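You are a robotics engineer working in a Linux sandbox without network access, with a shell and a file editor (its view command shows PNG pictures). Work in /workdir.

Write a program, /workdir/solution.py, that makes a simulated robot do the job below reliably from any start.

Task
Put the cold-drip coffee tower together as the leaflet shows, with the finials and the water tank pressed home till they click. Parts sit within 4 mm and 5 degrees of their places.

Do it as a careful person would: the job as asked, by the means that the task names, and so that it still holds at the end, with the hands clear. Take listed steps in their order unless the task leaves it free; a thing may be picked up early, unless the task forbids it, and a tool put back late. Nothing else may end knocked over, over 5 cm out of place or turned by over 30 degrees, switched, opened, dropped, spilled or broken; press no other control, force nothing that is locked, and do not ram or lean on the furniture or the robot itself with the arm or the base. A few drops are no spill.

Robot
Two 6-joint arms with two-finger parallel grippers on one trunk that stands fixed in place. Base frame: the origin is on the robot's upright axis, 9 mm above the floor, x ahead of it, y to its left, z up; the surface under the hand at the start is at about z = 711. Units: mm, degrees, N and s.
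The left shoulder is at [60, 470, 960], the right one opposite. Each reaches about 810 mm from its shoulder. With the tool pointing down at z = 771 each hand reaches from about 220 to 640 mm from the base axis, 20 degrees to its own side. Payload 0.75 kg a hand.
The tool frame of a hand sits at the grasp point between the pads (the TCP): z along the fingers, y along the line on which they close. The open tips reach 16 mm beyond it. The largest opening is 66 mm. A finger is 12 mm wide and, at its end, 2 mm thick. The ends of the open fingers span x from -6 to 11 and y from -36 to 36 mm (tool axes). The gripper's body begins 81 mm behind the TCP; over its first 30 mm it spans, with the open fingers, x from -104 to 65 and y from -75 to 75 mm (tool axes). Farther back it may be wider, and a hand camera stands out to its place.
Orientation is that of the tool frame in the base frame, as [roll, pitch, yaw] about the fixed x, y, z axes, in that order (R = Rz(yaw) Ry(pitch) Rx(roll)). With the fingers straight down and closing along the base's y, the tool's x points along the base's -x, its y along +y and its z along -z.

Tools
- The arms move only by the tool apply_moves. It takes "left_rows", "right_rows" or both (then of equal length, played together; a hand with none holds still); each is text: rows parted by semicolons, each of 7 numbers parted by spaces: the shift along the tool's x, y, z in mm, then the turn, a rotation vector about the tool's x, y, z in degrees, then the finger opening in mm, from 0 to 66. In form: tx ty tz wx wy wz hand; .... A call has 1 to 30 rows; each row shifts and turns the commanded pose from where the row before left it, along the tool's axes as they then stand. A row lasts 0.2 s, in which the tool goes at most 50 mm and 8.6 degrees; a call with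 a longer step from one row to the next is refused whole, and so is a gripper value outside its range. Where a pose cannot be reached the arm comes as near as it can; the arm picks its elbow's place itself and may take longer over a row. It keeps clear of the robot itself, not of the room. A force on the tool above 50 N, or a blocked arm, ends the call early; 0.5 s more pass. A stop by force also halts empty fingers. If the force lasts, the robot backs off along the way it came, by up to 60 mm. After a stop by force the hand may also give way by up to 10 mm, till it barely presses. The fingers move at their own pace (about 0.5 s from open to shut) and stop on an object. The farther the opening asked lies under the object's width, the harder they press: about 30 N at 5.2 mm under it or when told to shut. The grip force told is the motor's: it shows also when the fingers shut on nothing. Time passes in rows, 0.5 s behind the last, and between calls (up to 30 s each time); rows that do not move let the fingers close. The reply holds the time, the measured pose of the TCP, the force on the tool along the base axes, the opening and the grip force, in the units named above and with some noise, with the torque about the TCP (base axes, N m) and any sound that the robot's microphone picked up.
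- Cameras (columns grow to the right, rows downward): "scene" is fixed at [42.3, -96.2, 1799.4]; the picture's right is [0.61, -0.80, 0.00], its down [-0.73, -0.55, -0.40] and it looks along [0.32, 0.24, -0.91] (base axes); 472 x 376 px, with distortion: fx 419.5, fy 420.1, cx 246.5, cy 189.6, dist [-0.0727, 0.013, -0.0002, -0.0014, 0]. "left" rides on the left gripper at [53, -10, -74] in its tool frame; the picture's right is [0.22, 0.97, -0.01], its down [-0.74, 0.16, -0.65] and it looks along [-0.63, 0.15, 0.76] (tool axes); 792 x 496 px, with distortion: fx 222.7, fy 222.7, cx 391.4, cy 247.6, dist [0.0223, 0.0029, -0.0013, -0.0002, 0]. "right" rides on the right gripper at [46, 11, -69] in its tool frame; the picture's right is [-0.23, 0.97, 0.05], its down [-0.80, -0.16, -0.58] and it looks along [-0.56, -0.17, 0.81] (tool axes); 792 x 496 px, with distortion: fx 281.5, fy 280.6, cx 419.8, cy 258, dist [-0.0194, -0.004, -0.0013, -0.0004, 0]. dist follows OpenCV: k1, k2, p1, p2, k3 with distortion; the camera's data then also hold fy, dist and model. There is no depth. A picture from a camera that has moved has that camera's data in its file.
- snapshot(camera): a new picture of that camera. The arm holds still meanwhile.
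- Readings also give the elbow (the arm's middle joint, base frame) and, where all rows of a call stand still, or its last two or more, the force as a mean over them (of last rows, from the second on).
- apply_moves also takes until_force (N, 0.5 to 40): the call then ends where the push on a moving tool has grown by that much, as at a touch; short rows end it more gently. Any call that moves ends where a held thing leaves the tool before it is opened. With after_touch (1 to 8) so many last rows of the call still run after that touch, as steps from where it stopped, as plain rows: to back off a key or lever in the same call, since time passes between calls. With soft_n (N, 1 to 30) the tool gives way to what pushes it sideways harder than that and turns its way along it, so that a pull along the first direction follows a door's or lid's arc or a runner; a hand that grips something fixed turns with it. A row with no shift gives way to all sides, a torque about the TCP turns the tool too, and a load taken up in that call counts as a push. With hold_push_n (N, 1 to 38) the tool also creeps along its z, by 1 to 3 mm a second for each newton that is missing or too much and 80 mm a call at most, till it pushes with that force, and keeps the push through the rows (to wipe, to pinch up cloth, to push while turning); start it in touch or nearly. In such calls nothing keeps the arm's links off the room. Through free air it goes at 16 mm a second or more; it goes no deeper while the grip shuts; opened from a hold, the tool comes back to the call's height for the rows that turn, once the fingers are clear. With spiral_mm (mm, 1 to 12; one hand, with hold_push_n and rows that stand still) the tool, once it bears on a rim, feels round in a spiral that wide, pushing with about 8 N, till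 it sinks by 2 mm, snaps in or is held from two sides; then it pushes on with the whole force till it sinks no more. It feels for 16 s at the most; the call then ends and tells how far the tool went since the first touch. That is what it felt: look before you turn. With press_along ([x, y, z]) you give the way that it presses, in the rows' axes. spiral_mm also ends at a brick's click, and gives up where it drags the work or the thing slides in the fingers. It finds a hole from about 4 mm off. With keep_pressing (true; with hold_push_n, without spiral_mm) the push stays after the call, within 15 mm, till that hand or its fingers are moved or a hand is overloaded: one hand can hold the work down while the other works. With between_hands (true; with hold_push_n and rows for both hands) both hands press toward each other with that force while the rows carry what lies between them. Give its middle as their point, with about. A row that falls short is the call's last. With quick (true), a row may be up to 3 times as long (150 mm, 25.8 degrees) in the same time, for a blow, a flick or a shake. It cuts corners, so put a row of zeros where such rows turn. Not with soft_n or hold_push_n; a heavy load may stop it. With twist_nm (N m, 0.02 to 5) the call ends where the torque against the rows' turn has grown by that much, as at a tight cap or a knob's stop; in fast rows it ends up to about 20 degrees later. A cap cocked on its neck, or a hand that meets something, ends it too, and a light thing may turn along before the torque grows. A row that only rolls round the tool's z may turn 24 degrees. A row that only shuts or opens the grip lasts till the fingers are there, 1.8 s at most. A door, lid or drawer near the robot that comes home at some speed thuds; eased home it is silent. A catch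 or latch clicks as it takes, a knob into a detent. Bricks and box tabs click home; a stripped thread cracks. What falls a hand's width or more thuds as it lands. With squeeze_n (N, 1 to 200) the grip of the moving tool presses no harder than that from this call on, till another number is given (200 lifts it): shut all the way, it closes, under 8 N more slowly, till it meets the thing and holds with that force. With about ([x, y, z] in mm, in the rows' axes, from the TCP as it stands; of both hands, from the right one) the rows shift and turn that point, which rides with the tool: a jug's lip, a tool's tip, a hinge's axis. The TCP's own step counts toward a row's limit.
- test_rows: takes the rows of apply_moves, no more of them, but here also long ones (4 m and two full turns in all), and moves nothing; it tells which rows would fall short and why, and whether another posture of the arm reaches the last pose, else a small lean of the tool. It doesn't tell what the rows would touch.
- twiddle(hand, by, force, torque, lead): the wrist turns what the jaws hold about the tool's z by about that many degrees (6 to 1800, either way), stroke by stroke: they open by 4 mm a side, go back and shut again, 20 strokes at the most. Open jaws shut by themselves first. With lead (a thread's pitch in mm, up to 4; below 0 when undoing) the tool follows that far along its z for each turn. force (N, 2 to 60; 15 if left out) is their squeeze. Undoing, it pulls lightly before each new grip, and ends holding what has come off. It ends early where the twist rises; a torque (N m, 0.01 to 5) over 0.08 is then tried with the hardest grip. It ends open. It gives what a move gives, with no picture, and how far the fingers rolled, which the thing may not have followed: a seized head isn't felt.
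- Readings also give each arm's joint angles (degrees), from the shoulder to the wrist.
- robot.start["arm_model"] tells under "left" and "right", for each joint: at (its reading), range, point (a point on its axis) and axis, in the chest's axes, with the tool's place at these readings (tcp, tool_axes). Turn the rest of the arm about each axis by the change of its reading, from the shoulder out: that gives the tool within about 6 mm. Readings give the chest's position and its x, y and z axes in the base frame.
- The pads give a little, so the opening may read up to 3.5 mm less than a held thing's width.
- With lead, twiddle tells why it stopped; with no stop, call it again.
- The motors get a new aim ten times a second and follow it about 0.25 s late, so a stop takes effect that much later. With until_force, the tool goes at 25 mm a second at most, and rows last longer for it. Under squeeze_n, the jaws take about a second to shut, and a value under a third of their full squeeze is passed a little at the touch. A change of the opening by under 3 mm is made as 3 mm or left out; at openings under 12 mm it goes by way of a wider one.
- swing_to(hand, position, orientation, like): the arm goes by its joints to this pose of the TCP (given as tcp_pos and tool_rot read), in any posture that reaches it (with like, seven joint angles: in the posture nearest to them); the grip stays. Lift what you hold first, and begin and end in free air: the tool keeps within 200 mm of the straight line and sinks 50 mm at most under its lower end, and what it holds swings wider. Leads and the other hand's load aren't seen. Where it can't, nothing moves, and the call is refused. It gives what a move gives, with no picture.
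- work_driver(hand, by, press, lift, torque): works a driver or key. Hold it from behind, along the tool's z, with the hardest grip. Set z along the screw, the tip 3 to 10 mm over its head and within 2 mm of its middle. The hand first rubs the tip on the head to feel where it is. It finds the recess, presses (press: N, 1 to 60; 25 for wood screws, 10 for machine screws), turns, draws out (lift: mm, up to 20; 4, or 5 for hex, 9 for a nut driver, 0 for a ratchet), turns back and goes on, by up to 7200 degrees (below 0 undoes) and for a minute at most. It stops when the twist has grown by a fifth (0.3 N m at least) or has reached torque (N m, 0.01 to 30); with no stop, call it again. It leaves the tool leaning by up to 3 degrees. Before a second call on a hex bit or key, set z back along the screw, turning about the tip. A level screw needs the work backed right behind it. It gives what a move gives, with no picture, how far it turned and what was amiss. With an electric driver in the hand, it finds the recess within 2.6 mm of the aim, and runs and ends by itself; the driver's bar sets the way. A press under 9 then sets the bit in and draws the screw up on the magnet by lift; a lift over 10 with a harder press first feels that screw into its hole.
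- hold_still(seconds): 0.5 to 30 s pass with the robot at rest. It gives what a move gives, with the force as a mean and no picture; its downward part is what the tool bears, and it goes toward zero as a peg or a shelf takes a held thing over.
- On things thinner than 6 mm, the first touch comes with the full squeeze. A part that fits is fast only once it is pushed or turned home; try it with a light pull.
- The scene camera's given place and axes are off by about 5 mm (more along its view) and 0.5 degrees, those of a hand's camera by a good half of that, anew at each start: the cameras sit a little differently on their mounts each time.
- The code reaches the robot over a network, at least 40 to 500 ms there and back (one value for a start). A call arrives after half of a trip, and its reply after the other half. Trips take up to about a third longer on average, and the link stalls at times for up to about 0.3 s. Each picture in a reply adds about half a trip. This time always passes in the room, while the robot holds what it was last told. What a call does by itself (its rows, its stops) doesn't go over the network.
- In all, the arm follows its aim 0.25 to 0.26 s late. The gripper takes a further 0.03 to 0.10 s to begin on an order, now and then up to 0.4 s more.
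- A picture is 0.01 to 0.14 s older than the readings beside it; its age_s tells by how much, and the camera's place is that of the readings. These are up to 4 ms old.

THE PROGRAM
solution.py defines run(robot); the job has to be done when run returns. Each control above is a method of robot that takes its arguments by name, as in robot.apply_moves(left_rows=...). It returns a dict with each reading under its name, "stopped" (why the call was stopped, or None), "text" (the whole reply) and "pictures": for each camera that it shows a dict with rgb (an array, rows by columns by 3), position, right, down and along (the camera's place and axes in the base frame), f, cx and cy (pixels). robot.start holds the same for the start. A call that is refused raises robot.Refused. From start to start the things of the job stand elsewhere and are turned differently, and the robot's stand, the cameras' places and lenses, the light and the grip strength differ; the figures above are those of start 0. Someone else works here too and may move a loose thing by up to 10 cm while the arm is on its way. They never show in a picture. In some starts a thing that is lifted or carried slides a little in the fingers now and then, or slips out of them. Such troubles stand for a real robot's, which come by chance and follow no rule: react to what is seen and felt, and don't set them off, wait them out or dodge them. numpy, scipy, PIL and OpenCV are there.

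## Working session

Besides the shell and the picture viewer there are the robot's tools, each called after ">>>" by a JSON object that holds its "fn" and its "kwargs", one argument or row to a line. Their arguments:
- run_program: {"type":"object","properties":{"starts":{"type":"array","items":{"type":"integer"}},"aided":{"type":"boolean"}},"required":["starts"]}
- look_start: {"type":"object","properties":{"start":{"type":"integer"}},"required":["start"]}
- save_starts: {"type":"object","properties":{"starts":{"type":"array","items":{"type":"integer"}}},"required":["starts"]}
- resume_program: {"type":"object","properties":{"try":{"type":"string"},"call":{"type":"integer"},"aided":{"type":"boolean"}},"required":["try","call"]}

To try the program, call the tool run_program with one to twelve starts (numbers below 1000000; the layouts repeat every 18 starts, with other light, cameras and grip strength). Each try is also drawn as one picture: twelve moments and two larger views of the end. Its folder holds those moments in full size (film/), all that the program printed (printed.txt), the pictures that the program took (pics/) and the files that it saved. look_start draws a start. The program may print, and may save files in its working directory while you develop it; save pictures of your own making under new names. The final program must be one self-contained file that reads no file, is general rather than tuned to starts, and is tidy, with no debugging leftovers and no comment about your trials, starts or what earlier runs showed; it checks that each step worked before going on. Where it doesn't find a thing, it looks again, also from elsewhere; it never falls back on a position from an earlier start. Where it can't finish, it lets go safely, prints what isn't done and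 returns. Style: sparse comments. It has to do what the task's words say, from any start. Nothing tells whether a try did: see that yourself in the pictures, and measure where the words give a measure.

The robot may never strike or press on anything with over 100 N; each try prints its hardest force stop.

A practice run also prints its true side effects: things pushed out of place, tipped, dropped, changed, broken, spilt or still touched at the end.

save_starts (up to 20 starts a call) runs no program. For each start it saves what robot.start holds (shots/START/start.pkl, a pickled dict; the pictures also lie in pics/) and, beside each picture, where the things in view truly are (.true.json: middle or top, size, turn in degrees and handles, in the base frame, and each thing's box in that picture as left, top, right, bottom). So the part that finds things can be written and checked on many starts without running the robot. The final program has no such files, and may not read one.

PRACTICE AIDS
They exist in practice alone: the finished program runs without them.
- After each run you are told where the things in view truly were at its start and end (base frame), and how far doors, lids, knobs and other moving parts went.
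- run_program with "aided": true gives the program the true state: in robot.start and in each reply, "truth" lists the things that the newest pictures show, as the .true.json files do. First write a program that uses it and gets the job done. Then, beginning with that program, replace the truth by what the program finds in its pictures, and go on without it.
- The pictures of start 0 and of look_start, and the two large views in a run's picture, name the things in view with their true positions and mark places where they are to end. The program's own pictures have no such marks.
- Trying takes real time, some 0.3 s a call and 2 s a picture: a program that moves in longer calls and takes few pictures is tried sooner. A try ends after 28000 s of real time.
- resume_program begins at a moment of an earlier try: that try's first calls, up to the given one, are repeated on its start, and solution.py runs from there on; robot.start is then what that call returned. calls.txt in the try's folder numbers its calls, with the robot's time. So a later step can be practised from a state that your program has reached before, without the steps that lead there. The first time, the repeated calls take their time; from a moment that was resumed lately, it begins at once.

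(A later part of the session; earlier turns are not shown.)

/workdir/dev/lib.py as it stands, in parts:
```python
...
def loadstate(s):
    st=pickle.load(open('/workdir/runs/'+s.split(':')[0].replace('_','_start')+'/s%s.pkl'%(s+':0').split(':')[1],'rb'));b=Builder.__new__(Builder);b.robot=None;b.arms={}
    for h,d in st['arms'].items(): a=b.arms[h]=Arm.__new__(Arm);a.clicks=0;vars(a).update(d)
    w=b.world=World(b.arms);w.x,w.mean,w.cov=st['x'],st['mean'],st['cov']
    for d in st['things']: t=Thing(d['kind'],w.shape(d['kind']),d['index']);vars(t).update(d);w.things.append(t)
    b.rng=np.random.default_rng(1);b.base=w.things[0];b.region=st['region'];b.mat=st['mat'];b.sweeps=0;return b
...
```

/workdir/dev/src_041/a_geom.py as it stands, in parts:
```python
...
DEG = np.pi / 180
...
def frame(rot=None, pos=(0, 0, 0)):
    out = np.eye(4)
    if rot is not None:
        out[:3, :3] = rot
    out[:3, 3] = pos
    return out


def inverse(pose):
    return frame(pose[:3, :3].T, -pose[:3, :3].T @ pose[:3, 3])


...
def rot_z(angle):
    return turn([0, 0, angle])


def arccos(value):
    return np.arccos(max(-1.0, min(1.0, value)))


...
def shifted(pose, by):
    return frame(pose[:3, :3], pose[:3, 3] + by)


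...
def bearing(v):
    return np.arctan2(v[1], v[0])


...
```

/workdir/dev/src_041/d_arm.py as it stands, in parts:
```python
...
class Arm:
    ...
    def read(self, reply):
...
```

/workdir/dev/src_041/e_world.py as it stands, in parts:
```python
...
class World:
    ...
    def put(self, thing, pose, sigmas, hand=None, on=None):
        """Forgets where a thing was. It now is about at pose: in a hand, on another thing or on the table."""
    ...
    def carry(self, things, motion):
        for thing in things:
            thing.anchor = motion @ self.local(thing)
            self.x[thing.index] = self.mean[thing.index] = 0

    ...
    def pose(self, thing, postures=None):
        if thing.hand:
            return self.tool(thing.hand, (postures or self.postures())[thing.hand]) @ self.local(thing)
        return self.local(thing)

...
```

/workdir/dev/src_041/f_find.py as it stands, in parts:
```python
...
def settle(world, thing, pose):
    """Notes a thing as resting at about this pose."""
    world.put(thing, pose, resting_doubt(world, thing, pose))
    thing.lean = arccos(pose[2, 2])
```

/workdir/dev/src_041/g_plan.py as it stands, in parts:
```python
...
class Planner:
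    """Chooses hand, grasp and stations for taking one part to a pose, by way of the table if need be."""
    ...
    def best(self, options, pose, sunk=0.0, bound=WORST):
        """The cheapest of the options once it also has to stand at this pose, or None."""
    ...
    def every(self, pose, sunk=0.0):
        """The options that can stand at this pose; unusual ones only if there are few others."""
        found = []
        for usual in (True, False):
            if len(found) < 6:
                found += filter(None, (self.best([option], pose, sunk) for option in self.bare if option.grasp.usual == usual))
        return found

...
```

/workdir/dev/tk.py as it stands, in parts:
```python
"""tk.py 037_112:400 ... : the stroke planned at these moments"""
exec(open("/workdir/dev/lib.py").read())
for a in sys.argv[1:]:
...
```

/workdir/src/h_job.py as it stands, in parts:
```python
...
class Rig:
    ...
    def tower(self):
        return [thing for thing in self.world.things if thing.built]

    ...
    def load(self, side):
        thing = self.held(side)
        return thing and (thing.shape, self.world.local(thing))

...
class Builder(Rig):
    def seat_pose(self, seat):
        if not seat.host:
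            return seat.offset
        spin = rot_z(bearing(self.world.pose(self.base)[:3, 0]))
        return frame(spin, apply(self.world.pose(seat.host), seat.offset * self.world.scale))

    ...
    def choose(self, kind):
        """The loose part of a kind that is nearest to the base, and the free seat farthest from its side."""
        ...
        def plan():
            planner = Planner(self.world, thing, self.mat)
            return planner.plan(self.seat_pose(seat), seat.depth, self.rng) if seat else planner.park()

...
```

>>> {"fn": "run_program", "kwargs": {
  "starts": [128,129,130,131,132,133,134,135,136,137,139,140]
}}

```text
start 128: the program ran to its end; ended at 1655 s after 1015 calls; force stops 0; side effects: none; picture: runs/041_start128/film.png
truly, at the start (base frame, mm): tower base middle [342.0, -107.0, 736.0], turned -114.0 degrees; cork coaster middle [350.0, -455.0, 729.0], turned -115.0 degrees; coffee beaker middle [542.0, -144.0, 760.0], turned -135.0 degrees; long tower post middle [519.0, 162.0, 809.0], turned -99.0 degrees; short tower post middle [414.0, 72.0, 789.0], turned -99.0 degrees; long tower post middle [511.0, 110.0, 809.0], turned -99.0 degrees; short tower post middle [411.0, 114.0, 789.0], turned -95.0 degrees; long tower post middle [503.0, 58.0, 809.0], turned -99.0 degrees; short tower post middle [429.0, 163.0, 789.0], turned -110.0 degrees; filter shelf middle [375.0, -315.0, 728.0], turned 93.0 degrees; valve shelf middle [232.0, -321.0, 728.0], turned -98.0 degrees; grounds cup middle [286.0, 51.0, 757.0], turned 33.0 degrees; steel sieve middle [301.0, 231.0, 745.0], turned 113.0 degrees; drip spreader middle [212.0, -490.0, 732.0], turned -4.0 degrees; drip valve middle [441.0, 218.0,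 748.0], turned -79.0 degrees; tank lid middle [538.0, -516.0, 738.0], turned 111.0 degrees
truly, at the end (base frame, mm): tower base middle [342.0, -107.0, 736.0], turned -114.0 degrees; cork coaster middle [342.0, -107.0, 752.0], turned -94.0 degrees; coffee beaker middle [341.0, -106.0, 794.0], turned -69.0 degrees; long tower post middle [336.0, -45.0, 807.0], turned -140.0 degrees; short tower post middle [400.0, -133.0, 918.0], turned -93.0 degrees; long tower post middle [291.0, -144.0, 807.0], turned -169.0 degrees; short tower post middle [291.0, -144.0, 918.0], turned -179.0 degrees; long tower post middle [400.0, -133.0, 807.0], turned -49.0 degrees; short tower post middle [336.0, -45.0, 918.0], turned -180.0 degrees; filter shelf middle [330.0, -116.0, 857.0], turned 125.0 degrees; valve shelf middle [357.0, -114.0, 957.0], turned -115.0 degrees; grounds cup middle [343.0, -106.0, 878.0], turned 6.0 degrees; drip spreader middle [343.0, -106.0, 914.0], turned 152.0 degrees; drip valve middle [343.0, -107.0, 960.0], turned 166.0 degrees; tank lid middle [343.0, -106.0, 1064.0], turned 117.0 degrees; brass finial middle [291.0, -144.0, 971.0], turned 80.0 degrees
The tower is complete.

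start 129: the program ran to its end; ended at 1383 s after 1018 calls; force stops 0; side effects: none; picture: runs/041_start129/film.png
truly, at the start (base frame, mm): tower base middle [347.0, 1.0, 723.0], turned -151.0 degrees; cork coaster middle [360.0, -335.0, 716.0], turned 19.0 degrees; coffee beaker middle [273.0, 275.0, 747.0], turned -26.0 degrees; long tower post middle [502.0, 263.0, 797.0], turned -95.0 degrees; short tower post middle [403.0, 165.0, 777.0], turned -95.0 degrees; long tower post middle [497.0, 210.0, 797.0], turned -95.0 degrees; short tower post middle [398.0, 228.0, 777.0], turned -105.0 degrees; long tower post middle [493.0, 157.0, 797.0], turned -95.0 degrees; short tower post middle [422.0, 258.0, 777.0], turned -98.0 degrees; filter shelf middle [228.0, -188.0, 715.0], turned -87.0 degrees; valve shelf middle [403.0, -213.0, 715.0], turned -109.0 degrees; grounds cup middle [556.0, 129.0, 744.0], turned 151.0 degrees; steel sieve middle [284.0, 377.0, 732.0], turned -37.0 degrees; drip spreader middle [209.0, -396.0, 719.0], turned 21.0 degrees; drip valve middle [500.0, 441.0, 727.0], turned 172.0 degrees; tank lid middle [455.0, -316.0, 725.0], turned 56.0 degrees
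truly, at the end (base frame, mm): tower base middle [347.0, 1.0, 723.0], turned -151.0 degrees; cork coaster middle [346.0, 1.0, 739.0], turned 169.0 degrees; coffee beaker middle [346.0, 0.0, 782.0], turned 68.0 degrees; long tower post middle [284.0, 2.0, 794.0], turned 175.0 degrees; short tower post middle [378.0, -53.0, 906.0], turned -156.0 degrees; short tower post middle [380.0, 56.0, 906.0], turned 179.0 degrees; long tower post middle [378.0, -53.0, 794.0], turned -145.0 degrees; short tower post middle [284.0, 2.0, 906.0], turned 171.0 degrees; filter shelf middle [355.0, -12.0, 845.0], turned -151.0 degrees; valve shelf middle [355.0, -12.0, 945.0], turned -151.0 degrees; grounds cup middle [347.0, 2.0, 865.0], turned 64.0 degrees; drip spreader middle [347.0, 2.0, 902.0], turned -176.0 degrees; drip valve middle [348.0, 2.0, 948.0], turned 9.0 degrees; tank lid middle [348.0, 1.0, 1053.0], turned 176.0 degrees; brass finial middle [380.0, 56.0, 960.0], turned 101.0 degrees; brass finial middle [378.0, -53.0, 960.0], turned -172.0 degrees
The tower is complete.

start 130: the program ran to its end; ended at 1696 s after 1102 calls; force stops 0; side effects: none; picture: runs/041_start130/film.png
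truly, at the start (base frame, mm): tower base middle [401.0, 112.0, 741.0], turned 79.0 degrees; cork coaster middle [210.0, -237.0, 734.0], turned -117.0 degrees; coffee beaker middle [229.0, 483.0, 765.0], turned -19.0 degrees; long tower post middle [505.0, 374.0, 814.0], turned -95.0 degrees; short tower post middle [405.0, 277.0, 794.0], turned -95.0 degrees; long tower post middle [500.0, 321.0, 814.0], turned -95.0 degrees; short tower post middle [411.0, 345.0, 794.0], turned -112.0 degrees; long tower post middle [495.0, 268.0, 814.0], turned -95.0 degrees; short tower post middle [419.0, 395.0, 794.0], turned -101.0 degrees; filter shelf middle [257.0, -53.0, 733.0], turned -18.0 degrees; valve shelf middle [399.0, -98.0, 733.0], turned 37.0 degrees; grounds cup middle [331.0, 364.0, 762.0], turned 139.0 degrees; steel sieve middle [261.0, 175.0, 750.0], turned -15.0 degrees; drip spreader middle [381.0, -267.0, 737.0], turned -115.0 degrees; drip valve middle [455.0, 588.0, 753.0], turned 56.0 degrees; tank lid middle [638.0, -222.0, 742.0], turned -147.0 degrees
truly, at the end (base frame, mm): tower base middle [401.0, 112.0, 741.0], turned 79.0 degrees; cork coaster middle [402.0, 112.0, 757.0], turned 143.0 degrees; coffee beaker middle [401.0, 113.0, 799.0], turned 16.0 degrees; long tower post middle [340.0, 123.0, 812.0], turned -136.0 degrees; short tower post middle [423.0, 52.0, 924.0], turned -165.0 degrees; long tower post middle [422.0, 52.0, 812.0], turned -180.0 degrees; short tower post middle [340.0, 123.0, 924.0], turned 143.0 degrees; filter shelf middle [386.0, 114.0, 862.0], turned 80.0 degrees; valve shelf middle [407.0, 96.0, 962.0], turned -161.0 degrees; grounds cup middle [402.0, 111.0, 883.0], turned 69.0 degrees; drip valve middle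 [402.0, 110.0, 965.0], turned -105.0 degrees; tank lid middle [402.0, 110.0, 1070.0], turned -68.0 degrees; brass finial middle [340.0, 123.0, 977.0], turned 31.0 degrees; brass finial middle [423.0, 52.0, 977.0], turned 180.0 degrees; brass finial middle [443.0, 159.0, 977.0], turned 37.0 degrees; water tank middle [402.0, 110.0, 1019.0], turned 103.0 degrees
The tower is complete.

start 131: the program ran to its end; ended at 1657 s after 1131 calls; force stops 0; side effects: none; picture: runs/041_start131/film.png
truly, at the start (base frame, mm): tower base middle [409.0, 161.0, 731.0], turned -103.0 degrees; cork coaster middle [225.0, -208.0, 724.0], turned -156.0 degrees; coffee beaker middle [623.0, 577.0, 757.0], turned -126.0 degrees; long tower post middle [561.0, 432.0, 809.0], turned -101.0 degrees; short tower post middle [452.0, 338.0, 788.0], turned -101.0 degrees; long tower post middle [550.0, 377.0, 809.0], turned -101.0 degrees; short tower post middle [473.0, 403.0, 788.0], turned -110.0 degrees; long tower post middle [540.0, 321.0, 809.0], turned -101.0 degrees; short tower post middle [483.0, 439.0, 788.0], turned -101.0 degrees; filter shelf middle [446.0, -38.0, 723.0], turned 104.0 degrees; valve shelf middle [254.0, -26.0, 723.0], turned -128.0 degrees; grounds cup middle [355.0, 314.0, 753.0], turned 61.0 degrees; steel sieve middle [269.0, 164.0, 741.0], turned -135.0 degrees; drip spreader middle [351.0, -161.0, 727.0], turned -83.0 degrees; drip valve middle [291.0, 416.0, 744.0], turned 121.0 degrees; tank lid middle [575.0, -184.0, 733.0], turned -42.0 degrees
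truly, at the end (base frame, mm): tower base middle [409.0, 162.0, 731.0], turned -103.0 degrees; cork coaster middle [409.0, 161.0, 748.0], turned -170.0 degrees; coffee beaker middle [409.0, 161.0, 793.0], turned -139.0 degrees; long tower post middle [389.0, 226.0, 807.0], turned 155.0 degrees; short tower post middle [475.0, 146.0, 925.0], turned -148.0 degrees; long tower post middle [364.0, 113.0, 807.0], turned -140.0 degrees; short tower post middle [364.0, 113.0, 925.0], turned 161.0 degrees; long tower post middle [475.0, 147.0, 807.0], turned -159.0 degrees; short tower post middle [389.0, 226.0, 925.0], turned 152.0 degrees; filter shelf middle [425.0, 158.0, 860.0], turned -103.0 degrees; valve shelf middle [425.0, 157.0, 966.0], turned -103.0 degrees; grounds cup middle [410.0, 162.0, 882.0], turned 138.0 degrees; drip valve middle [409.0, 160.0, 969.0], turned -159.0 degrees; tank lid middle [409.0, 161.0, 1081.0], turned 20.0 degrees; brass finial middle [364.0, 113.0, 981.0], turned 112.0 degrees; brass finial middle [475.0, 146.0, 981.0], turned 63.0 degrees
The tower is complete.

start 132: the program ran to its end; ended at 1344 s after 1046 calls; force stops 0; side effects: none; picture: runs/041_start132/film.png
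truly, at the start (base frame, mm): tower base middle [426.0, 65.0, 732.0], turned -36.0 degrees; cork coaster middle [274.0, -459.0, 725.0], turned -52.0 degrees; coffee beaker middle [337.0, 491.0, 757.0], turned 20.0 degrees; long tower post middle [476.0, 315.0, 809.0], turned -85.0 degrees; short tower post middle [384.0, 203.0, 788.0], turned -77.0 degrees; long tower post middle [481.0, 260.0, 809.0], turned -85.0 degrees; short tower post middle [398.0, 239.0, 788.0], turned -94.0 degrees; long tower post middle [485.0, 204.0, 809.0], turned -85.0 degrees; short tower post middle [387.0, 292.0, 788.0], turned -94.0 degrees; filter shelf middle [444.0, -138.0, 724.0], turned -99.0 degrees; valve shelf middle [276.0, -152.0, 724.0], turned -80.0 degrees; grounds cup middle [296.0, 325.0, 754.0], turned -18.0 degrees; steel sieve middle [296.0, 398.0, 742.0], turned 176.0 degrees; drip spreader middle [281.0, -307.0, 727.0], turned -119.0 degrees; drip valve middle [223.0, 205.0, 744.0], turned -6.0 degrees; tank lid middle [504.0, -283.0, 733.0], turned -24.0 degrees
truly, at the end (base frame, mm): tower base middle [426.0, 65.0, 732.0], turned -36.0 degrees; cork coaster middle [426.0, 64.0, 748.0], turned -148.0 degrees; coffee beaker middle [427.0, 63.0, 793.0], turned -151.0 degrees; long tower post middle [360.0, 72.0, 807.0], turned -30.0 degrees; short tower post middle [453.0, 4.0, 924.0], turned -143.0 degrees; short tower post middle [466.0, 118.0, 924.0], turned -160.0 degrees; long tower post middle [453.0, 4.0, 807.0], turned 179.0 degrees; short tower post middle [360.0, 72.0, 924.0], turned 170.0 degrees; filter shelf middle [434.0, 49.0, 860.0], turned -156.0 degrees; valve shelf middle [437.0, 78.0, 965.0], turned -36.0 degrees; drip valve middle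 [428.0, 64.0, 968.0], turned 93.0 degrees; tank lid middle [427.0, 64.0, 1079.0], turned 1.0 degrees; brass finial middle [453.0, 4.0, 980.0], turned 130.0 degrees; brass finial middle [466.0, 118.0, 980.0], turned 84.0 degrees; brass finial middle [360.0, 72.0, 980.0], turned 176.0 degrees; water tank middle [428.0, 64.0, 1025.0], turned 106.0 degrees
The tower is complete.

start 133: the program ran to its end; ended at 1359 s after 923 calls; force stops 0; side effects: none; picture: runs/041_start133/film.png
truly, at the start (base frame, mm): tower base middle [476.0, 20.0, 728.0], turned 170.0 degrees; cork coaster middle [454.0, -423.0, 721.0], turned -170.0 degrees; coffee beaker middle [237.0, 214.0, 753.0], turned -78.0 degrees; long tower post middle [448.0, 266.0, 804.0], turned -81.0 degrees; short tower post middle [368.0, 134.0, 783.0], turned -87.0 degrees; long tower post middle [457.0, 212.0, 804.0], turned -81.0 degrees; short tower post middle [369.0, 174.0, 783.0], turned -78.0 degrees; long tower post middle [465.0, 159.0, 804.0], turned -81.0 degrees; short tower post middle [348.0, 260.0, 783.0], turned -85.0 degrees; filter shelf middle [255.0, -230.0, 720.0], turned 162.0 degrees; valve shelf middle [441.0, -208.0, 720.0], turned 27.0 degrees; grounds cup middle [507.0, 317.0, 750.0], turned 155.0 degrees; steel sieve middle [611.0, -309.0, 738.0], turned -94.0 degrees; drip spreader middle [321.0, -415.0, 724.0], turned 94.0 degrees; drip valve middle [255.0, 412.0, 740.0], turned -137.0 degrees; tank lid middle [275.0, 6.0, 730.0], turned 18.0 degrees
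truly, at the end (base frame, mm): tower base middle [475.0, 20.0, 728.0], turned 170.0 degrees; cork coaster middle [475.0, 20.0, 744.0], turned 75.0 degrees; coffee beaker middle [475.0, 21.0, 788.0], turned 47.0 degrees; long tower post middle [425.0, 61.0, 801.0], turned -61.0 degrees; short tower post middle [464.0, -44.0, 916.0], turned -174.0 degrees; long tower post middle [536.0, 42.0, 801.0], turned 179.0 degrees; short tower post middle [536.0, 42.0, 916.0], turned -147.0 degrees; long tower post middle [464.0, -44.0, 801.0], turned -165.0 degrees; short tower post middle [426.0, 61.0, 916.0], turned -19.0 degrees; filter shelf middle [462.0, 29.0, 853.0], turned 50.0 degrees; valve shelf middle [290.0, -238.0, 720.0], turned 120.0 degrees; grounds cup middle [474.0, 18.0, 874.0], turned 177.0 degrees; drip spreader middle [474.0, 18.0, 911.0], turned -126.0 degrees; drip valve middle [255.0, 412.0, 740.0], turned -137.0 degrees; tank lid middle [275.0, 6.0, 730.0], turned 18.0 degrees; brass finial middle [526.0, -477.0, 725.0], turned 143.0 degrees
Giving up: Trouble('the valve shelf does not go into its place')
Not done: a valve shelf is not in place; a finial is not in place; a finial is not in place; a finial is not in place; a valve is not in place; a tank is not in place; a lid is not in place

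start 134: the program ran to its end; ended at 1268 s after 893 calls; force stops 0; side effects: none; picture: runs/041_start134/film.png
truly, at the start (base frame, mm): tower base middle [337.0, -19.0, 726.0], turned -101.0 degrees; cork coaster middle [468.0, -399.0, 720.0], turned -109.0 degrees; coffee beaker middle [281.0, 181.0, 750.0], turned -166.0 degrees; long tower post middle [459.0, 248.0, 798.0], turned -84.0 degrees; short tower post middle [381.0, 135.0, 779.0], turned -84.0 degrees; long tower post middle [464.0, 197.0, 798.0], turned -84.0 degrees; short tower post middle [367.0, 173.0, 779.0], turned -87.0 degrees; long tower post middle [470.0, 145.0, 798.0], turned -84.0 degrees; short tower post middle [361.0, 225.0, 779.0], turned -85.0 degrees; filter shelf middle [456.0, -239.0, 719.0], turned -65.0 degrees; valve shelf middle [315.0, -287.0, 719.0], turned 114.0 degrees; grounds cup middle [389.0, 411.0, 747.0], turned -74.0 degrees; steel sieve middle [563.0, -354.0, 735.0], turned -24.0 degrees; drip spreader middle [383.0, -477.0, 722.0], turned 51.0 degrees; drip valve middle [674.0, 271.0, 738.0], turned 79.0 degrees; tank lid middle [531.0, 55.0, 728.0], turned -146.0 degrees
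truly, at the end (base frame, mm): tower base middle [338.0, -20.0, 726.0], turned -102.0 degrees; cork coaster middle [337.0, -20.0, 742.0], turned -76.0 degrees; coffee beaker middle [336.0, -20.0, 784.0], turned -117.0 degrees; short tower post middle [399.0, -32.0, 906.0], turned 25.0 degrees; long tower post middle [296.0, -66.0, 796.0], turned 163.0 degrees; short tower post middle [296.0, -66.0, 906.0], turned -174.0 degrees; long tower post middle [398.0, -32.0, 796.0], turned -140.0 degrees; filter shelf middle [354.0, -23.0, 846.0], turned -102.0 degrees; valve shelf middle [333.0, -6.0, 944.0], turned 19.0 degrees; drip valve middle [338.0, -21.0, 947.0], turned 7.0 degrees; tank lid middle [337.0, -21.0, 1050.0], turned 171.0 degrees; brass finial middle [399.0, -32.0, 958.0], turned -64.0 degrees; brass finial middle [318.0, 39.0, 958.0], turned 107.0 degrees; brass finial middle [296.0, -66.0, 958.0], turned 59.0 degrees; water tank middle [338.0, -21.0, 1000.0], turned -134.0 degrees
The tower is complete.

start 135: the program ran to its end; ended at 1391 s after 1086 calls; force stops 1, the hardest at 50 N; side effects: none; picture: runs/041_start135/film.png
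truly, at the start (base frame, mm): tower base middle [403.0, 14.0, 723.0], turned -87.0 degrees; cork coaster middle [321.0, -321.0, 717.0], turned -84.0 degrees; coffee beaker middle [553.0, 361.0, 746.0], turned -157.0 degrees; long tower post middle [490.0, 291.0, 791.0], turned -85.0 degrees; short tower post middle [417.0, 176.0, 773.0], turned -78.0 degrees; long tower post middle [494.0, 242.0, 791.0], turned -85.0 degrees; short tower post middle [402.0, 246.0, 773.0], turned -76.0 degrees; long tower post middle [498.0, 193.0, 791.0], turned -85.0 degrees; short tower post middle [400.0, 283.0, 773.0], turned -85.0 degrees; filter shelf middle [425.0, -176.0, 716.0], turned -105.0 degrees; valve shelf middle [279.0, -191.0, 716.0], turned -86.0 degrees; grounds cup middle [284.0, 265.0, 743.0], turned -98.0 degrees; steel sieve middle [360.0, 485.0, 732.0], turned -178.0 degrees; drip spreader middle [336.0, -402.0, 720.0], turned -4.0 degrees; drip valve middle [316.0, 181.0, 734.0], turned -174.0 degrees; tank lid middle [477.0, -373.0, 725.0], turned -135.0 degrees
truly, at the end (base frame, mm): tower base middle [403.0, 14.0, 723.0], turned -87.0 degrees; cork coaster middle [403.0, 15.0, 738.0], turned 144.0 degrees; coffee beaker middle [403.0, 15.0, 778.0], turned -140.0 degrees; short tower post middle [462.0, 18.0, 893.0], turned -121.0 degrees; long tower post middle [377.0, -38.0, 789.0], turned 176.0 degrees; short tower post middle [377.0, -38.0, 893.0], turned 151.0 degrees; long tower post middle [462.0, 18.0, 789.0], turned -144.0 degrees; filter shelf middle [397.0, 1.0, 836.0], turned 154.0 degrees; valve shelf middle [396.0, 1.0, 928.0], turned 153.0 degrees; grounds cup middle [403.0, 15.0, 855.0], turned -22.0 degrees; drip spreader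 middle [403.0, 15.0, 889.0], turned 135.0 degrees; drip valve middle [403.0, 13.0, 931.0], turned -125.0 degrees; tank lid middle [402.0, 13.0, 1029.0], turned -26.0 degrees; brass finial middle [462.0, 18.0, 942.0], turned 155.0 degrees; brass finial middle [377.0, -38.0, 942.0], turned -117.0 degrees; brass finial middle [371.0, 64.0, 942.0], turned 7.0 degrees
The tower is complete.

start 136: the program ran to its end; ended at 1281 s after 896 calls; force stops 0; side effects: none; picture: runs/041_start136/film.png
truly, at the start (base frame, mm): tower base middle [322.0, 41.0, 737.0], turned -108.0 degrees; cork coaster middle [214.0, -389.0, 731.0], turned -49.0 degrees; coffee beaker middle [300.0, 367.0, 760.0], turned 161.0 degrees; long tower post middle [482.0, 275.0, 807.0], turned -92.0 degrees; short tower post middle [396.0, 192.0, 788.0], turned -88.0 degrees; long tower post middle [481.0, 224.0, 807.0], turned -92.0 degrees; short tower post middle [399.0, 243.0, 788.0], turned -96.0 degrees; long tower post middle [479.0, 174.0, 807.0], turned -92.0 degrees; short tower post middle [392.0, 277.0, 788.0], turned -92.0 degrees; filter shelf middle [403.0, -156.0, 730.0], turned -104.0 degrees; valve shelf middle [242.0, -152.0, 730.0], turned -64.0 degrees; grounds cup middle [626.0, 268.0, 757.0], turned 106.0 degrees; steel sieve middle [537.0, -58.0, 746.0], turned 126.0 degrees; drip spreader middle [476.0, -420.0, 733.0], turned 19.0 degrees; drip valve middle [294.0, 236.0, 748.0], turned 131.0 degrees; tank lid middle [362.0, -438.0, 738.0], turned 124.0 degrees
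truly, at the end (base frame, mm): tower base middle [322.0, 42.0, 737.0], turned -108.0 degrees; cork coaster middle [322.0, 41.0, 752.0], turned -127.0 degrees; coffee beaker middle [321.0, 40.0, 793.0], turned -141.0 degrees; long tower post middle [310.0, 100.0, 805.0], turned -124.0 degrees; short tower post middle [379.0, 24.0, 911.0], turned -150.0 degrees; long tower post middle [278.0, 1.0, 805.0], turned 146.0 degrees; short tower post middle [277.0, 1.0, 911.0], turned 141.0 degrees; long tower post middle [379.0, 24.0, 805.0], turned -169.0 degrees; short tower post middle [310.0, 100.0, 911.0], turned -47.0 degrees; filter shelf middle [311.0, 32.0, 852.0], turned 133.0 degrees; valve shelf middle [311.0, 31.0, 947.0], turned 132.0 degrees; grounds cup middle [322.0, 42.0, 872.0], turned 74.0 degrees; drip spreader middle [322.0, 42.0, 906.0], turned 122.0 degrees; drip valve middle [322.0, 42.0, 950.0], turned -142.0 degrees; tank lid middle [322.0, 42.0, 1050.0], turned 77.0 degrees; brass finial middle [277.0, 1.0, 961.0], turned 17.0 degrees
The tower is complete.

start 137: the program ran to its end; ended at 1250 s after 888 calls; force stops 0; side effects: none; picture: runs/041_start137/film.png
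truly, at the start (base frame, mm): tower base middle [350.0, 73.0, 735.0], turned 169.0 degrees; cork coaster middle [306.0, -261.0, 729.0], turned 98.0 degrees; coffee beaker middle [477.0, 598.0, 758.0], turned 92.0 degrees; long tower post middle [492.0, 355.0, 804.0], turned -88.0 degrees; short tower post middle [409.0, 268.0, 786.0], turned -93.0 degrees; long tower post middle [493.0, 305.0, 804.0], turned -88.0 degrees; short tower post middle [390.0, 313.0, 786.0], turned -102.0 degrees; long tower post middle [495.0, 255.0, 804.0], turned -88.0 degrees; short tower post middle [385.0, 366.0, 786.0], turned -97.0 degrees; filter shelf middle [418.0, -169.0, 728.0], turned -71.0 degrees; valve shelf middle [264.0, -99.0, 728.0], turned -98.0 degrees; grounds cup middle [257.0, 466.0, 755.0], turned 42.0 degrees; steel sieve middle [306.0, 227.0, 744.0], turned 29.0 degrees; drip spreader middle [377.0, -370.0, 732.0], turned -37.0 degrees; drip valve middle [660.0, 354.0, 746.0], turned 6.0 degrees; tank lid middle [597.0, -203.0, 737.0], turned 60.0 degrees
truly, at the end (base frame, mm): tower base middle [350.0, 73.0, 735.0], turned 169.0 degrees; cork coaster middle [351.0, 73.0, 750.0], turned -34.0 degrees; coffee beaker middle [352.0, 71.0, 791.0], turned 35.0 degrees; long tower post middle [306.0, 112.0, 802.0], turned -130.0 degrees; short tower post middle [338.0, 15.0, 907.0], turned 151.0 degrees; long tower post middle [407.0, 92.0, 802.0], turned 155.0 degrees; short tower post middle [407.0, 92.0, 907.0], turned 169.0 degrees; long tower post middle [339.0, 15.0, 802.0], turned 170.0 degrees; short tower post middle [306.0, 112.0, 907.0], turned -64.0 degrees; filter shelf middle [347.0, 58.0, 850.0], turned 168.0 degrees; valve shelf middle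 [347.0, 58.0, 943.0], turned 168.0 degrees; grounds cup middle [351.0, 73.0, 869.0], turned -120.0 degrees; drip spreader middle [350.0, 73.0, 903.0], turned -94.0 degrees; drip valve middle [350.0, 72.0, 946.0], turned -51.0 degrees; tank lid middle [350.0, 72.0, 1045.0], turned 63.0 degrees; brass finial middle [407.0, 92.0, 957.0], turned -91.0 degrees
The tower is complete.

start 139: the program ran to its end; ended at 1320 s after 957 calls; force stops 1, the hardest at 50 N; side effects: none; picture: runs/041_start139/film.png
truly, at the start (base frame, mm): tower base middle [366.0, -53.0, 739.0], turned -85.0 degrees; cork coaster middle [245.0, -441.0, 733.0], turned -88.0 degrees; coffee beaker middle [554.0, 247.0, 765.0], turned 129.0 degrees; long tower post middle [486.0, 223.0, 816.0], turned -91.0 degrees; short tower post middle [385.0, 121.0, 796.0], turned -78.0 degrees; long tower post middle [486.0, 167.0, 816.0], turned -91.0 degrees; short tower post middle [396.0, 182.0, 796.0], turned -101.0 degrees; long tower post middle [485.0, 112.0, 816.0], turned -91.0 degrees; short tower post middle [396.0, 224.0, 796.0], turned -91.0 degrees; filter shelf middle [241.0, -226.0, 731.0], turned 123.0 degrees; valve shelf middle [413.0, -216.0, 731.0], turned 46.0 degrees; grounds cup middle [228.0, 231.0, 761.0], turned -85.0 degrees; steel sieve middle [309.0, 369.0, 749.0], turned -22.0 degrees; drip spreader middle [436.0, -380.0, 735.0], turned -172.0 degrees; drip valve middle [205.0, 321.0, 752.0], turned -28.0 degrees; tank lid middle [535.0, -474.0, 741.0], turned 24.0 degrees
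truly, at the end (base frame, mm): tower base middle [366.0, -53.0, 739.0], turned -85.0 degrees; cork coaster middle [366.0, -53.0, 756.0], turned -145.0 degrees; coffee beaker middle [367.0, -54.0, 801.0], turned 149.0 degrees; long tower post middle [329.0, 2.0, 814.0], turned -117.0 degrees; short tower post middle [337.0, -113.0, 931.0], turned -148.0 degrees; long tower post middle [432.0, -48.0, 814.0], turned -155.0 degrees; short tower post middle [432.0, -47.0, 931.0], turned 143.0 degrees; long tower post middle [338.0, -113.0, 814.0], turned -176.0 degrees; short tower post middle [329.0, 2.0, 931.0], turned -70.0 degrees; filter shelf middle [359.0, -68.0, 867.0], turned 155.0 degrees; valve shelf middle [356.0, -39.0, 972.0], turned 35.0 degrees; grounds cup middle [367.0, -54.0, 889.0], turned 31.0 degrees; drip spreader middle [366.0, -54.0, 927.0], turned -83.0 degrees; drip valve middle [366.0, -52.0, 975.0], turned 126.0 degrees; tank lid middle [365.0, -53.0, 1086.0], turned 133.0 degrees; brass finial middle [337.0, -113.0, 987.0], turned 178.0 degrees
The tower is complete.

start 140: the program ran to its end; ended at 1522 s after 996 calls; force stops 0; side effects: none; picture: runs/041_start140/film.png
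truly, at the start (base frame, mm): tower base middle [338.0, -3.0, 727.0], turned -94.0 degrees; cork coaster middle [255.0, -364.0, 720.0], turned -103.0 degrees; coffee beaker middle [209.0, 366.0, 751.0], turned -159.0 degrees; long tower post middle [442.0, 290.0, 801.0], turned -83.0 degrees; short tower post middle [361.0, 186.0, 781.0], turned -80.0 degrees; long tower post middle [449.0, 237.0, 801.0], turned -83.0 degrees; short tower post middle [368.0, 236.0, 781.0], turned -87.0 degrees; long tower post middle [456.0, 183.0, 801.0], turned -83.0 degrees; short tower post middle [353.0, 279.0, 781.0], turned -83.0 degrees; filter shelf middle [430.0, -167.0, 719.0], turned -93.0 degrees; valve shelf middle [248.0, -169.0, 719.0], turned -83.0 degrees; grounds cup middle [232.0, 278.0, 748.0], turned 166.0 degrees; steel sieve middle [529.0, 355.0, 736.0], turned 125.0 degrees; drip spreader middle [588.0, -181.0, 723.0], turned 172.0 degrees; drip valve middle [255.0, 164.0, 739.0], turned -55.0 degrees; tank lid middle [585.0, -331.0, 728.0], turned 156.0 degrees
truly, at the end (base frame, mm): tower base middle [338.0, -3.0, 727.0], turned -94.0 degrees; cork coaster middle [339.0, -3.0, 743.0], turned -167.0 degrees; coffee beaker middle [340.0, -2.0, 786.0], turned -102.0 degrees; short tower post middle [402.0, -7.0, 913.0], turned -159.0 degrees; long tower post middle [402.0, -7.0, 799.0], turned -175.0 degrees; short tower post middle [310.0, 54.0, 913.0], turned 170.0 degrees; filter shelf middle [354.0, -3.0, 851.0], turned -93.0 degrees; valve shelf middle [329.0, -17.0, 952.0], turned 147.0 degrees; grounds cup middle [338.0, -2.0, 871.0], turned -93.0 degrees; drip spreader middle [338.0, -2.0, 908.0], turned -131.0 degrees; drip valve middle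 [338.0, -4.0, 955.0], turned 16.0 degrees; tank lid middle [338.0, -4.0, 1062.0], turned -117.0 degrees; brass finial middle [303.0, -56.0, 967.0], turned 13.0 degrees; brass finial middle [402.0, -7.0, 967.0], turned 34.0 degrees; brass finial middle [310.0, 54.0, 967.0], turned 58.0 degrees; water tank middle [338.0, -4.0, 1010.0], turned 170.0 degrees
The tower is complete.
```

```bash
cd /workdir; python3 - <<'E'
import itertools
L=[l.split() for l in open('/workdir/runs/041_start133/calls.txt')]
L=[l for l in L if l[0].isdigit() and int(l[0])>560]
out=[]
for k,g in itertools.groupby(L,key=lambda l:l[3]):
    g=list(g);out.append('%s:%s%d'%(g[0][0],{'apply_moves':'M','swing_to':'W','hold_still':'h','snapshot':'P'}.get(k,k),len(g)))
print(' '.join(out))
E
ls runs/041_start133/pics/*.png | sed 's/.*\///' | sort -n | tail -75 | tr '\n' ' '
```

```text
561:P1 562:M3 565:P2 567:M1 568:W1 569:M1 570:W2 572:h1 573:P1 574:M1 575:P1 576:M6 582:P1 583:W3 586:h1 587:P2 589:M1 590:P2 592:M10 602:P2 604:M3 607:P2 609:M1 610:W4 614:h1 615:P1 616:M1 617:P1 618:M6 624:P1 625:M1 626:W2 628:h1 629:P1 630:M1 631:P1 632:M6 638:h1 639:P1 640:M1 641:P1 642:M6 648:P1 649:h1 650:P1 651:M1 652:P1 653:M6 659:h1 660:P1 661:M1 662:P1 663:M6 669:P1 670:h1 671:P1 672:M1 673:P1 674:M7 681:h1 682:P1 683:M1 684:P1 685:M6 691:P1 692:h1 693:P1 694:M1 695:P1 696:M7 703:h1 704:P1 705:M1 706:P1 707:M6 713:P1 714:h1 715:P1 716:M1 717:P1 718:M7 725:h1 726:P1 727:M1 728:P1 729:M6 735:P1 736:h1 737:P1 738:M1 739:P1 740:M7 747:h1 748:P1 749:M1 750:P1 751:M6 757:P1 758:h1 759:P1 760:M1 761:P1 762:M7 769:h1 770:P1 771:M1 772:P1 773:M7 780:P1 781:h1 782:P1 783:M1 784:P1 785:M7 792:h1 793:P1 794:M1 795:P1 796:M7 803:P1 804:h1 805:P1 806:M1 807:P1 808:M7 815:h1 816:P1 817:M1 818:P1 819:M6 825:P1 826:h1 827:P1 828:M1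 829:P1 830:M6 836:h1 837:P1 838:M1 839:P1 840:M6 846:P1 847:h1 848:P1 849:M1 850:P1 851:M7 858:h1 859:P1 860:M1 861:P1 862:M6 868:P1 869:h1 870:P1 871:M1 872:P1 873:M6 879:h1 880:P1 881:M1 882:P1 883:M6 889:P1 890:h1 891:P1 892:M1 893:P1 894:M7 901:h1 902:P1 903:M1 904:P1 905:M6 911:P1 912:h1 913:P1 914:M1 915:P1 916:M7 923:W1
643_right.png 654_left.png 655_right.png 659_left.png 660_right.png 668_right.png 670_right.png 677_right.png 682_right.png 684_right.png 692_right.png 694_right.png 701_right.png 703_right.png 706_right.png 714_right.png 716_right.png 723_right.png 725_right.png 727_right.png 736_right.png 738_right.png 746_right.png 748_right.png 750_right.png 759_right.png 761_right.png 768_right.png 770_right.png 772_right.png 781_right.png 783_right.png 791_right.png 793_right.png 795_right.png 804_right.png 806_right.png 813_right.png 815_right.png 817_right.png 826_right.png 828_right.png 837_right.png 839_right.png 841_right.png 850_right.png 852_right.png 860_right.png 862_right.png 864_right.png 873_right.png 875_right.png 882_right.png 885_right.png 887_right.png 895_right.png 897_right.png 904_right.png 906_right.png 908_right.png 917_right.png 919_right.png 926_right.png 928_right.png 930_right.png 939_right.png 941_right.png 948_right.png 950_right.png 952_right.png 961_right.png 963_right.png 970_right.png 972_right.png 974_right.png 
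```

View /workdir/runs/041_start133/film.png

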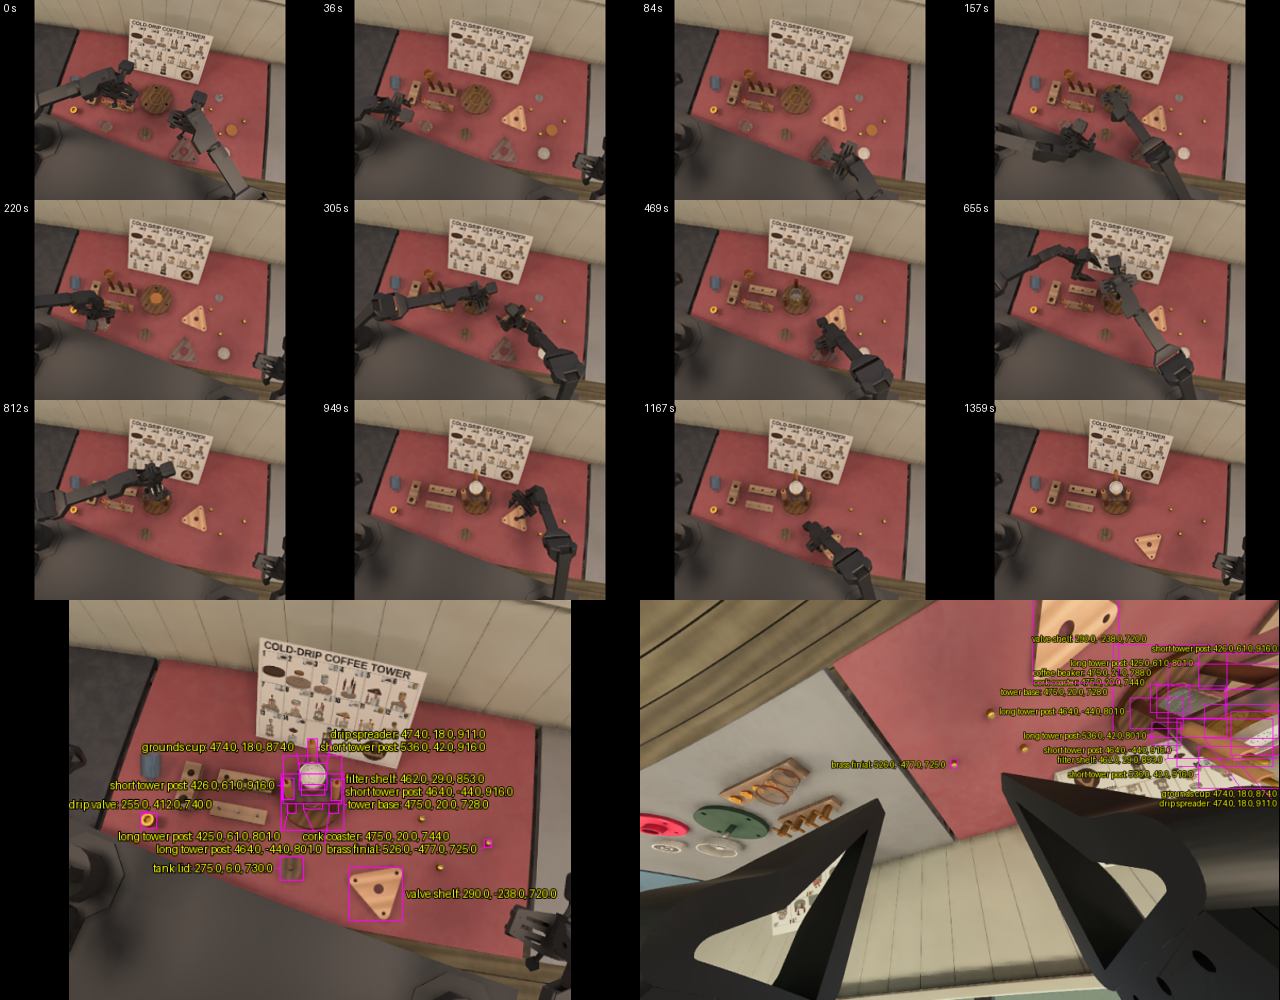

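```bash
cd /workdir/dev; export OMP_NUM_THREADS=1 OPENBLAS_NUM_THREADS=1; ls -d ../runs/*_start{7,25,43,61,79}/s12.pkl 2>/dev/null; sed -n '/^class Thing/,/^class World/p' ../src/e_world.py | head -30; cat > /tmp/a7.py <<'E'
exec(open("/workdir/dev/lib.py").read())
f=sorted(sum((glob.glob('/workdir/runs/*_start%d/s12.pkl'%k) for k in (25,43,61,79)),[]))[-1]
b=loadstate(f.split('/')[-2].replace('start','')+':12');w=b.world
for t in w.things: t.failed=[]
th,seat=b.choose('valve shelf');print(f,w.pose(b.base)[:3,3],bearing(w.pose(b.base)[:3,0])/DEG,w.pose(th)[:3,3])
rng=np.random.default_rng(0)
def show(o): return '%s %d %.1f'%(o.grasp.side,round(arccos(-o.grasp.pose[2,2])/DEG),o.cost)+str([(round(s.cost,1),(s.q/DEG).round()) for s in o.stations])
p0=w.pose(th)
for d in ([0,0,0],[2,0,0],[0,2,0],[0,-2,0],[-2,0,0]):
  w.carry(b.tower(),frame(None,d));settle(w,th,p0)
  for k in range(4):
    P=Planner(w,th,b.mat);o,via=P.plan(b.seat_pose(seat),seat.depth,b.rng)
    print(d,show(o),None if via is None else (via[:2,3],bearing(via[:3,0])/DEG))
    if via is None: break
    e=P.best(P.every(b.seat_pose(seat),seat.depth),via);print('    then',e and show(e))
    settle(w,th,shifted(via,np.r_[rng.normal(size=2),0]))
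  w.carry(b.tower(),frame(None,-np.array(d)))
E
timeout 500 python3 /tmp/a7.py
```

```text
../runs/021_start25/s12.pkl
../runs/032_start79/s12.pkl
class Thing:
    """A part or fixture. Its states are small motions from its anchor, which rides with the hand that holds it."""

    def __init__(self, kind, shape, index):
        self.kind, self.shape, self.index = kind, shape, index
        self.anchor, self.lean, self.failed = np.eye(4), 0.0, []
        self.hand = self.grasp = self.seat = self.felt_at = None
        self.built = self.vouched = False


class Outline:
    """The edge points that a view should show, and how they move with the world's states."""

    def __init__(self, world, view, things, spacing=4):
        world.aim(view)
        self.view = view
        poses = {thing: world.pose(thing, view.postures) for thing in world.things}
        parts = [self.trace(thing, poses[thing], world.scale, spacing) for thing in things]
        points, tangents, curve = (np.concatenate(column) for column in zip(*parts))
        owner = np.repeat(np.arange(len(things)), [len(part[0]) for part in parts])
        uv = view.project(points)
        normals = view.normals(points, tangents, uv)
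        seen = np.flatnonzero(~world.hidden(points, view.eye, poses))
        # Where the edges of two things run together, neither can claim what the picture shows.
        pairs = seen[cKDTree(np.c_[uv, 8 * normals * normals[:, :1]][seen]).query_pairs(2.8, output_type="ndarray")]
        seen = np.setdiff1d(seen, pairs[owner[pairs[:, 0]] != owner[pairs[:, 1]]])
        points, self.uv, self.normals, self.owner = points[seen], uv[seen], normals[seen], owner[seen]
        slope = (view.project(points[:, None] + 0.05 * np.eye(3)) - self.uv[:, None]).transpose(0, 2, 1) / 0.05
        wrench = np.dstack([slope, np.cross(points[:, None], slope)])
        camera = world.camera_motion(view)
/workdir/runs/032_start79/s12.pkl [477.89  18.2  715.25] 50.347058610823765 [ 448.93 -224.27  715.26]
[0, 0, 0] right 30 12.9[(np.float64(3.6), array([23., 58., 65., 26., 77., 45.])), (np.float64(6.6), array([ 67.,  61.,  58.,  20.,  35., 141.]))] (array([245., 145.]), np.float64(90.0))
    then left 20 8.8[(np.float64(3.2), array([ -49.,   40.,   50.,   -4.,   72., -159.])), (np.float64(3.9), array([-63.,  43.,  95.,  15.,  61.,  19.]))]
[0, 0, 0] left 20 8.8[(np.float64(3.9), array([-63.,  43.,  95.,  15.,  61.,  19.])), (np.float64(3.2), array([ -49.,   40.,   50.,   -4.,   72., -159.]))] None
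[2, 0, 0] right 30 12.9[(np.float64(3.6), array([23., 58., 65., 26., 77., 45.])), (np.float64(6.6), array([ 67.,  61.,  58.,  20.,  35., 141.]))] (array([245., 145.]), np.float64(90.0))
    then left 20 8.9[(np.float64(3.3), array([ -49.,   40.,   49.,   -4.,   72., -159.])), (np.float64(3.9), array([-63.,  43.,  95.,  15.,  61.,  19.]))]
[2, 0, 0] left 20 8.7[(np.float64(3.7), array([-63.,  43.,  95.,  15.,  61.,  19.])), (np.float64(3.3), array([ -49.,   40.,   49.,   -4.,   72., -159.]))] None
[0, 2, 0] right 30 12.9[(np.float64(3.6), array([23., 58., 65., 26., 77., 45.])), (np.float64(6.6), array([ 67.,  61.,  58.,  20.,  35., 141.]))] (array([245., 145.]), np.float64(90.0))
    then left 20 8.7[(np.float64(3.1), array([ -49.,   39.,   51.,   -4.,   72., -159.])), (np.float64(3.9), array([-63.,  43.,  95.,  15.,  61.,  19.]))]
[0, 2, 0] left 20 8.9[(np.float64(4.1), array([-63.,  43.,  95.,  15.,  61.,  19.])), (np.float64(3.1), array([ -49.,   39.,   51.,   -4.,   72., -159.]))] None
[0, -2, 0] right 20 16.1[(np.float64(6.7), array([ 41.,  47.,  84., -15.,  64., 142.])), (np.float64(8.7), array([46., 53., 24.,  2., 83., -6.]))] None
[-2, 0, 0] right 20 16.1[(np.float64(6.7), array([ 41.,  47.,  84., -15.,  64., 142.])), (np.float64(8.8), array([46., 53., 24.,  2., 83., -5.]))] None
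```

```bash
cd /workdir/dev; export OMP_NUM_THREADS=1 OPENBLAS_NUM_THREADS=1; sed -n 12,26p ../src/a_geom.py; cat > /tmp/a8.py <<'E'
exec(open("/workdir/dev/lib.py").read())
with open('/workdir/runs/040_start118/rec.pkl','rb') as f: n,k,r=pickle.load(f)
m=r['arm_model']['right'];print([(j['range']) for j in (m['joints'] if 'joints' in m else m) ])
b=loadstate('032_79:12');w=b.world
for t in w.things: t.failed=[]
th,seat=b.choose('valve shelf');rng=np.random.default_rng(0)
def show(o): return '%s %d %.1f'%(o.grasp.side,round(arccos(-o.grasp.pose[2,2])/DEG),o.cost)+str([(round(float(s.cost),1),(s.q/DEG).round(1)) for s in o.stations])
w.carry(b.tower(),frame(None,[-2,0,0]))
for bias in ([2,0,0],[-2,0,0],[0,0,2],[0,0,-2]):
    settle(w,th,frame(rot_z(120*DEG),[276,-246,w.table]))
    o,via=Planner(w,th,b.mat).plan(b.seat_pose(seat),seat.depth,b.rng);print(bias,show(o),via is None)
    th.grasp=o.grasp;w.put(th,shifted(inverse(o.grasp.pose),bias),np.full(6,1e-3),hand=o.grasp.side)
    o,via=Planner(w,th,b.mat).plan(b.seat_pose(seat),seat.depth,b.rng);print('   held',show(o),None if via is None else (via[:2,3],bearing(via[:3,0])/DEG))
E
timeout 500 python3 /tmp/a8.py
```

```text
from scipy.spatial.transform import Rotation

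HANDS = ("left", "right")
SHOULDER = {"left": np.array([60.0, 470.0, 960.0]), "right": np.array([60.0, -470.0, 960.0])}
UPPER_ARM, ELBOW_BEND, FOREARM, HAND_LENGTH = 305.94, np.arctan2(60, 300), 300.0, 199.7
UP = np.array([0.0, 0.0, 1.0])
DEG = np.pi / 180
SHUT, WIDEST = 0.5, 66.0
STIFFNESS = np.array([250, 250, 250, 120, 120, 120])
LINK_WEIGHTS = np.array([0.0079, 0.0086, 0.0028])
LONGEST_ROW = np.repeat([45, 8 * DEG], 3)
STILL = np.radians([0.02, 0.05, 0.05, 0.08, 0.04, 0.1])


# ---------------------------------------------------------------- geometryTraceback (most recent call last):
  File "/tmp/a8.py", line 3, in <module>
    m=r['arm_model']['right'];print([(j['range']) for j in (m['joints'] if 'joints' in m else m) ])
                                      ~^^^^^^^^^
TypeError: string indices must be integers, not 'str'
```

```bash
cd /workdir/dev; export OMP_NUM_THREADS=1 OPENBLAS_NUM_THREADS=1; sed -i "s/^m=r.*/import re;print(re.findall(r\"'range': [^]]*\",str(r['arm_model']['right'])))/" /tmp/a8.py; timeout 500 python3 /tmp/a8.py
```

```text
["'range': [[-175.0, 175.0"]
[2, 0, 0] right 20 15.8[(6.4, array([  32.4,   29.8,  124.5,   41.4,   32.2, -125.7])), (8.8, array([46.3, 53.3, 24. ,  1.7, 83.2, -5.5]))] True
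   held right 20 5.6[(5.6, array([  38.6,   40.1,   99.7,   31.3,   41.9, -106.8]))] (array([ 335., -155.]), np.float64(0.0))
[-2, 0, 0] right 20 15.8[(6.4, array([  32.4,   29.8,  124.5,   41.4,   32.2, -125.7])), (8.8, array([46.3, 53.3, 24. ,  1.7, 83.2, -5.5]))] True
   held right 20 7.6[(7.6, array([46.3, 51.8, 27. ,  1.7, 81.7, -5.5]))] None
[0, 0, 2] right 20 15.8[(6.4, array([  32.4,   29.8,  124.5,   41.4,   32.2, -125.7])), (8.8, array([46.3, 53.3, 24. ,  1.7, 83.2, -5.5]))] True
   held right 20 8.7[(8.7, array([46.3, 53.1, 24.1,  1.7, 83.4, -5.5]))] None
[0, 0, -2] right 20 15.8[(6.4, array([  32.4,   29.8,  124.5,   41.4,   32.2, -125.7])), (8.8, array([46.3, 53.3, 24. ,  1.7, 83.2, -5.5]))] True
   held right 20 6.7[(6.7, array([  38.5,   40.5,   99.7,   31.5,   41.7, -107.2]))] (array([ 335., -155.]), np.float64(0.0))
```

```bash
cd /workdir/dev; python3 - <<'E'
import pickle
with open('/workdir/runs/040_start118/rec.pkl','rb') as f: n,k,r=pickle.load(f)
print(r['arm_model']['right']['range'],r['arm_model']['left']['range'])
E
grep -n "strain(\|\.failed" ../src/*.py
```

```text
[[-175.0, 175.0], [-104.0, 70.0], [0.0, 0.0], [2.0, 178.0], [-175.0, 175.0], [-105.0, 126.0], [-175.0, 175.0]] [[-175.0, 175.0], [-104.0, 70.0], [0.0, 0.0], [2.0, 178.0], [-175.0, 175.0], [-105.0, 126.0], [-175.0, 175.0]]
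../src/e_world.py:21:        self.anchor, self.lean, self.failed = np.eye(4), 0.0, []
../src/g_plan.py:69:            failures = sum(old.side == side and norm(gap(old.pose, pose) * [1, 1, 1, 57, 57, 57]) < 15 for old in thing.failed)
../src/g_plan.py:97:def strain(q):
../src/g_plan.py:173:                cost = strain(high) / 2 + 5 * slant
../src/g_plan.py:190:                options.append((strain(q) + 8 * tool[2, 1] ** 2 + skew / 4, len(options), tool, q, grip, grasp.width + skew / 3))
../src/g_plan.py:351:                options.append((strain(world.joints(side, tool, HOME / 2)) + tilt / 20, len(options), side, tool))
../src/h_job.py:434:            thing.failed.append(grasp)
../src/h_job.py:536:            thing.failed.append(grasp)
../src/h_job.py:702:        regrasp = mover.hand and any(grasp is mover.grasp for grasp in mover.failed)
```

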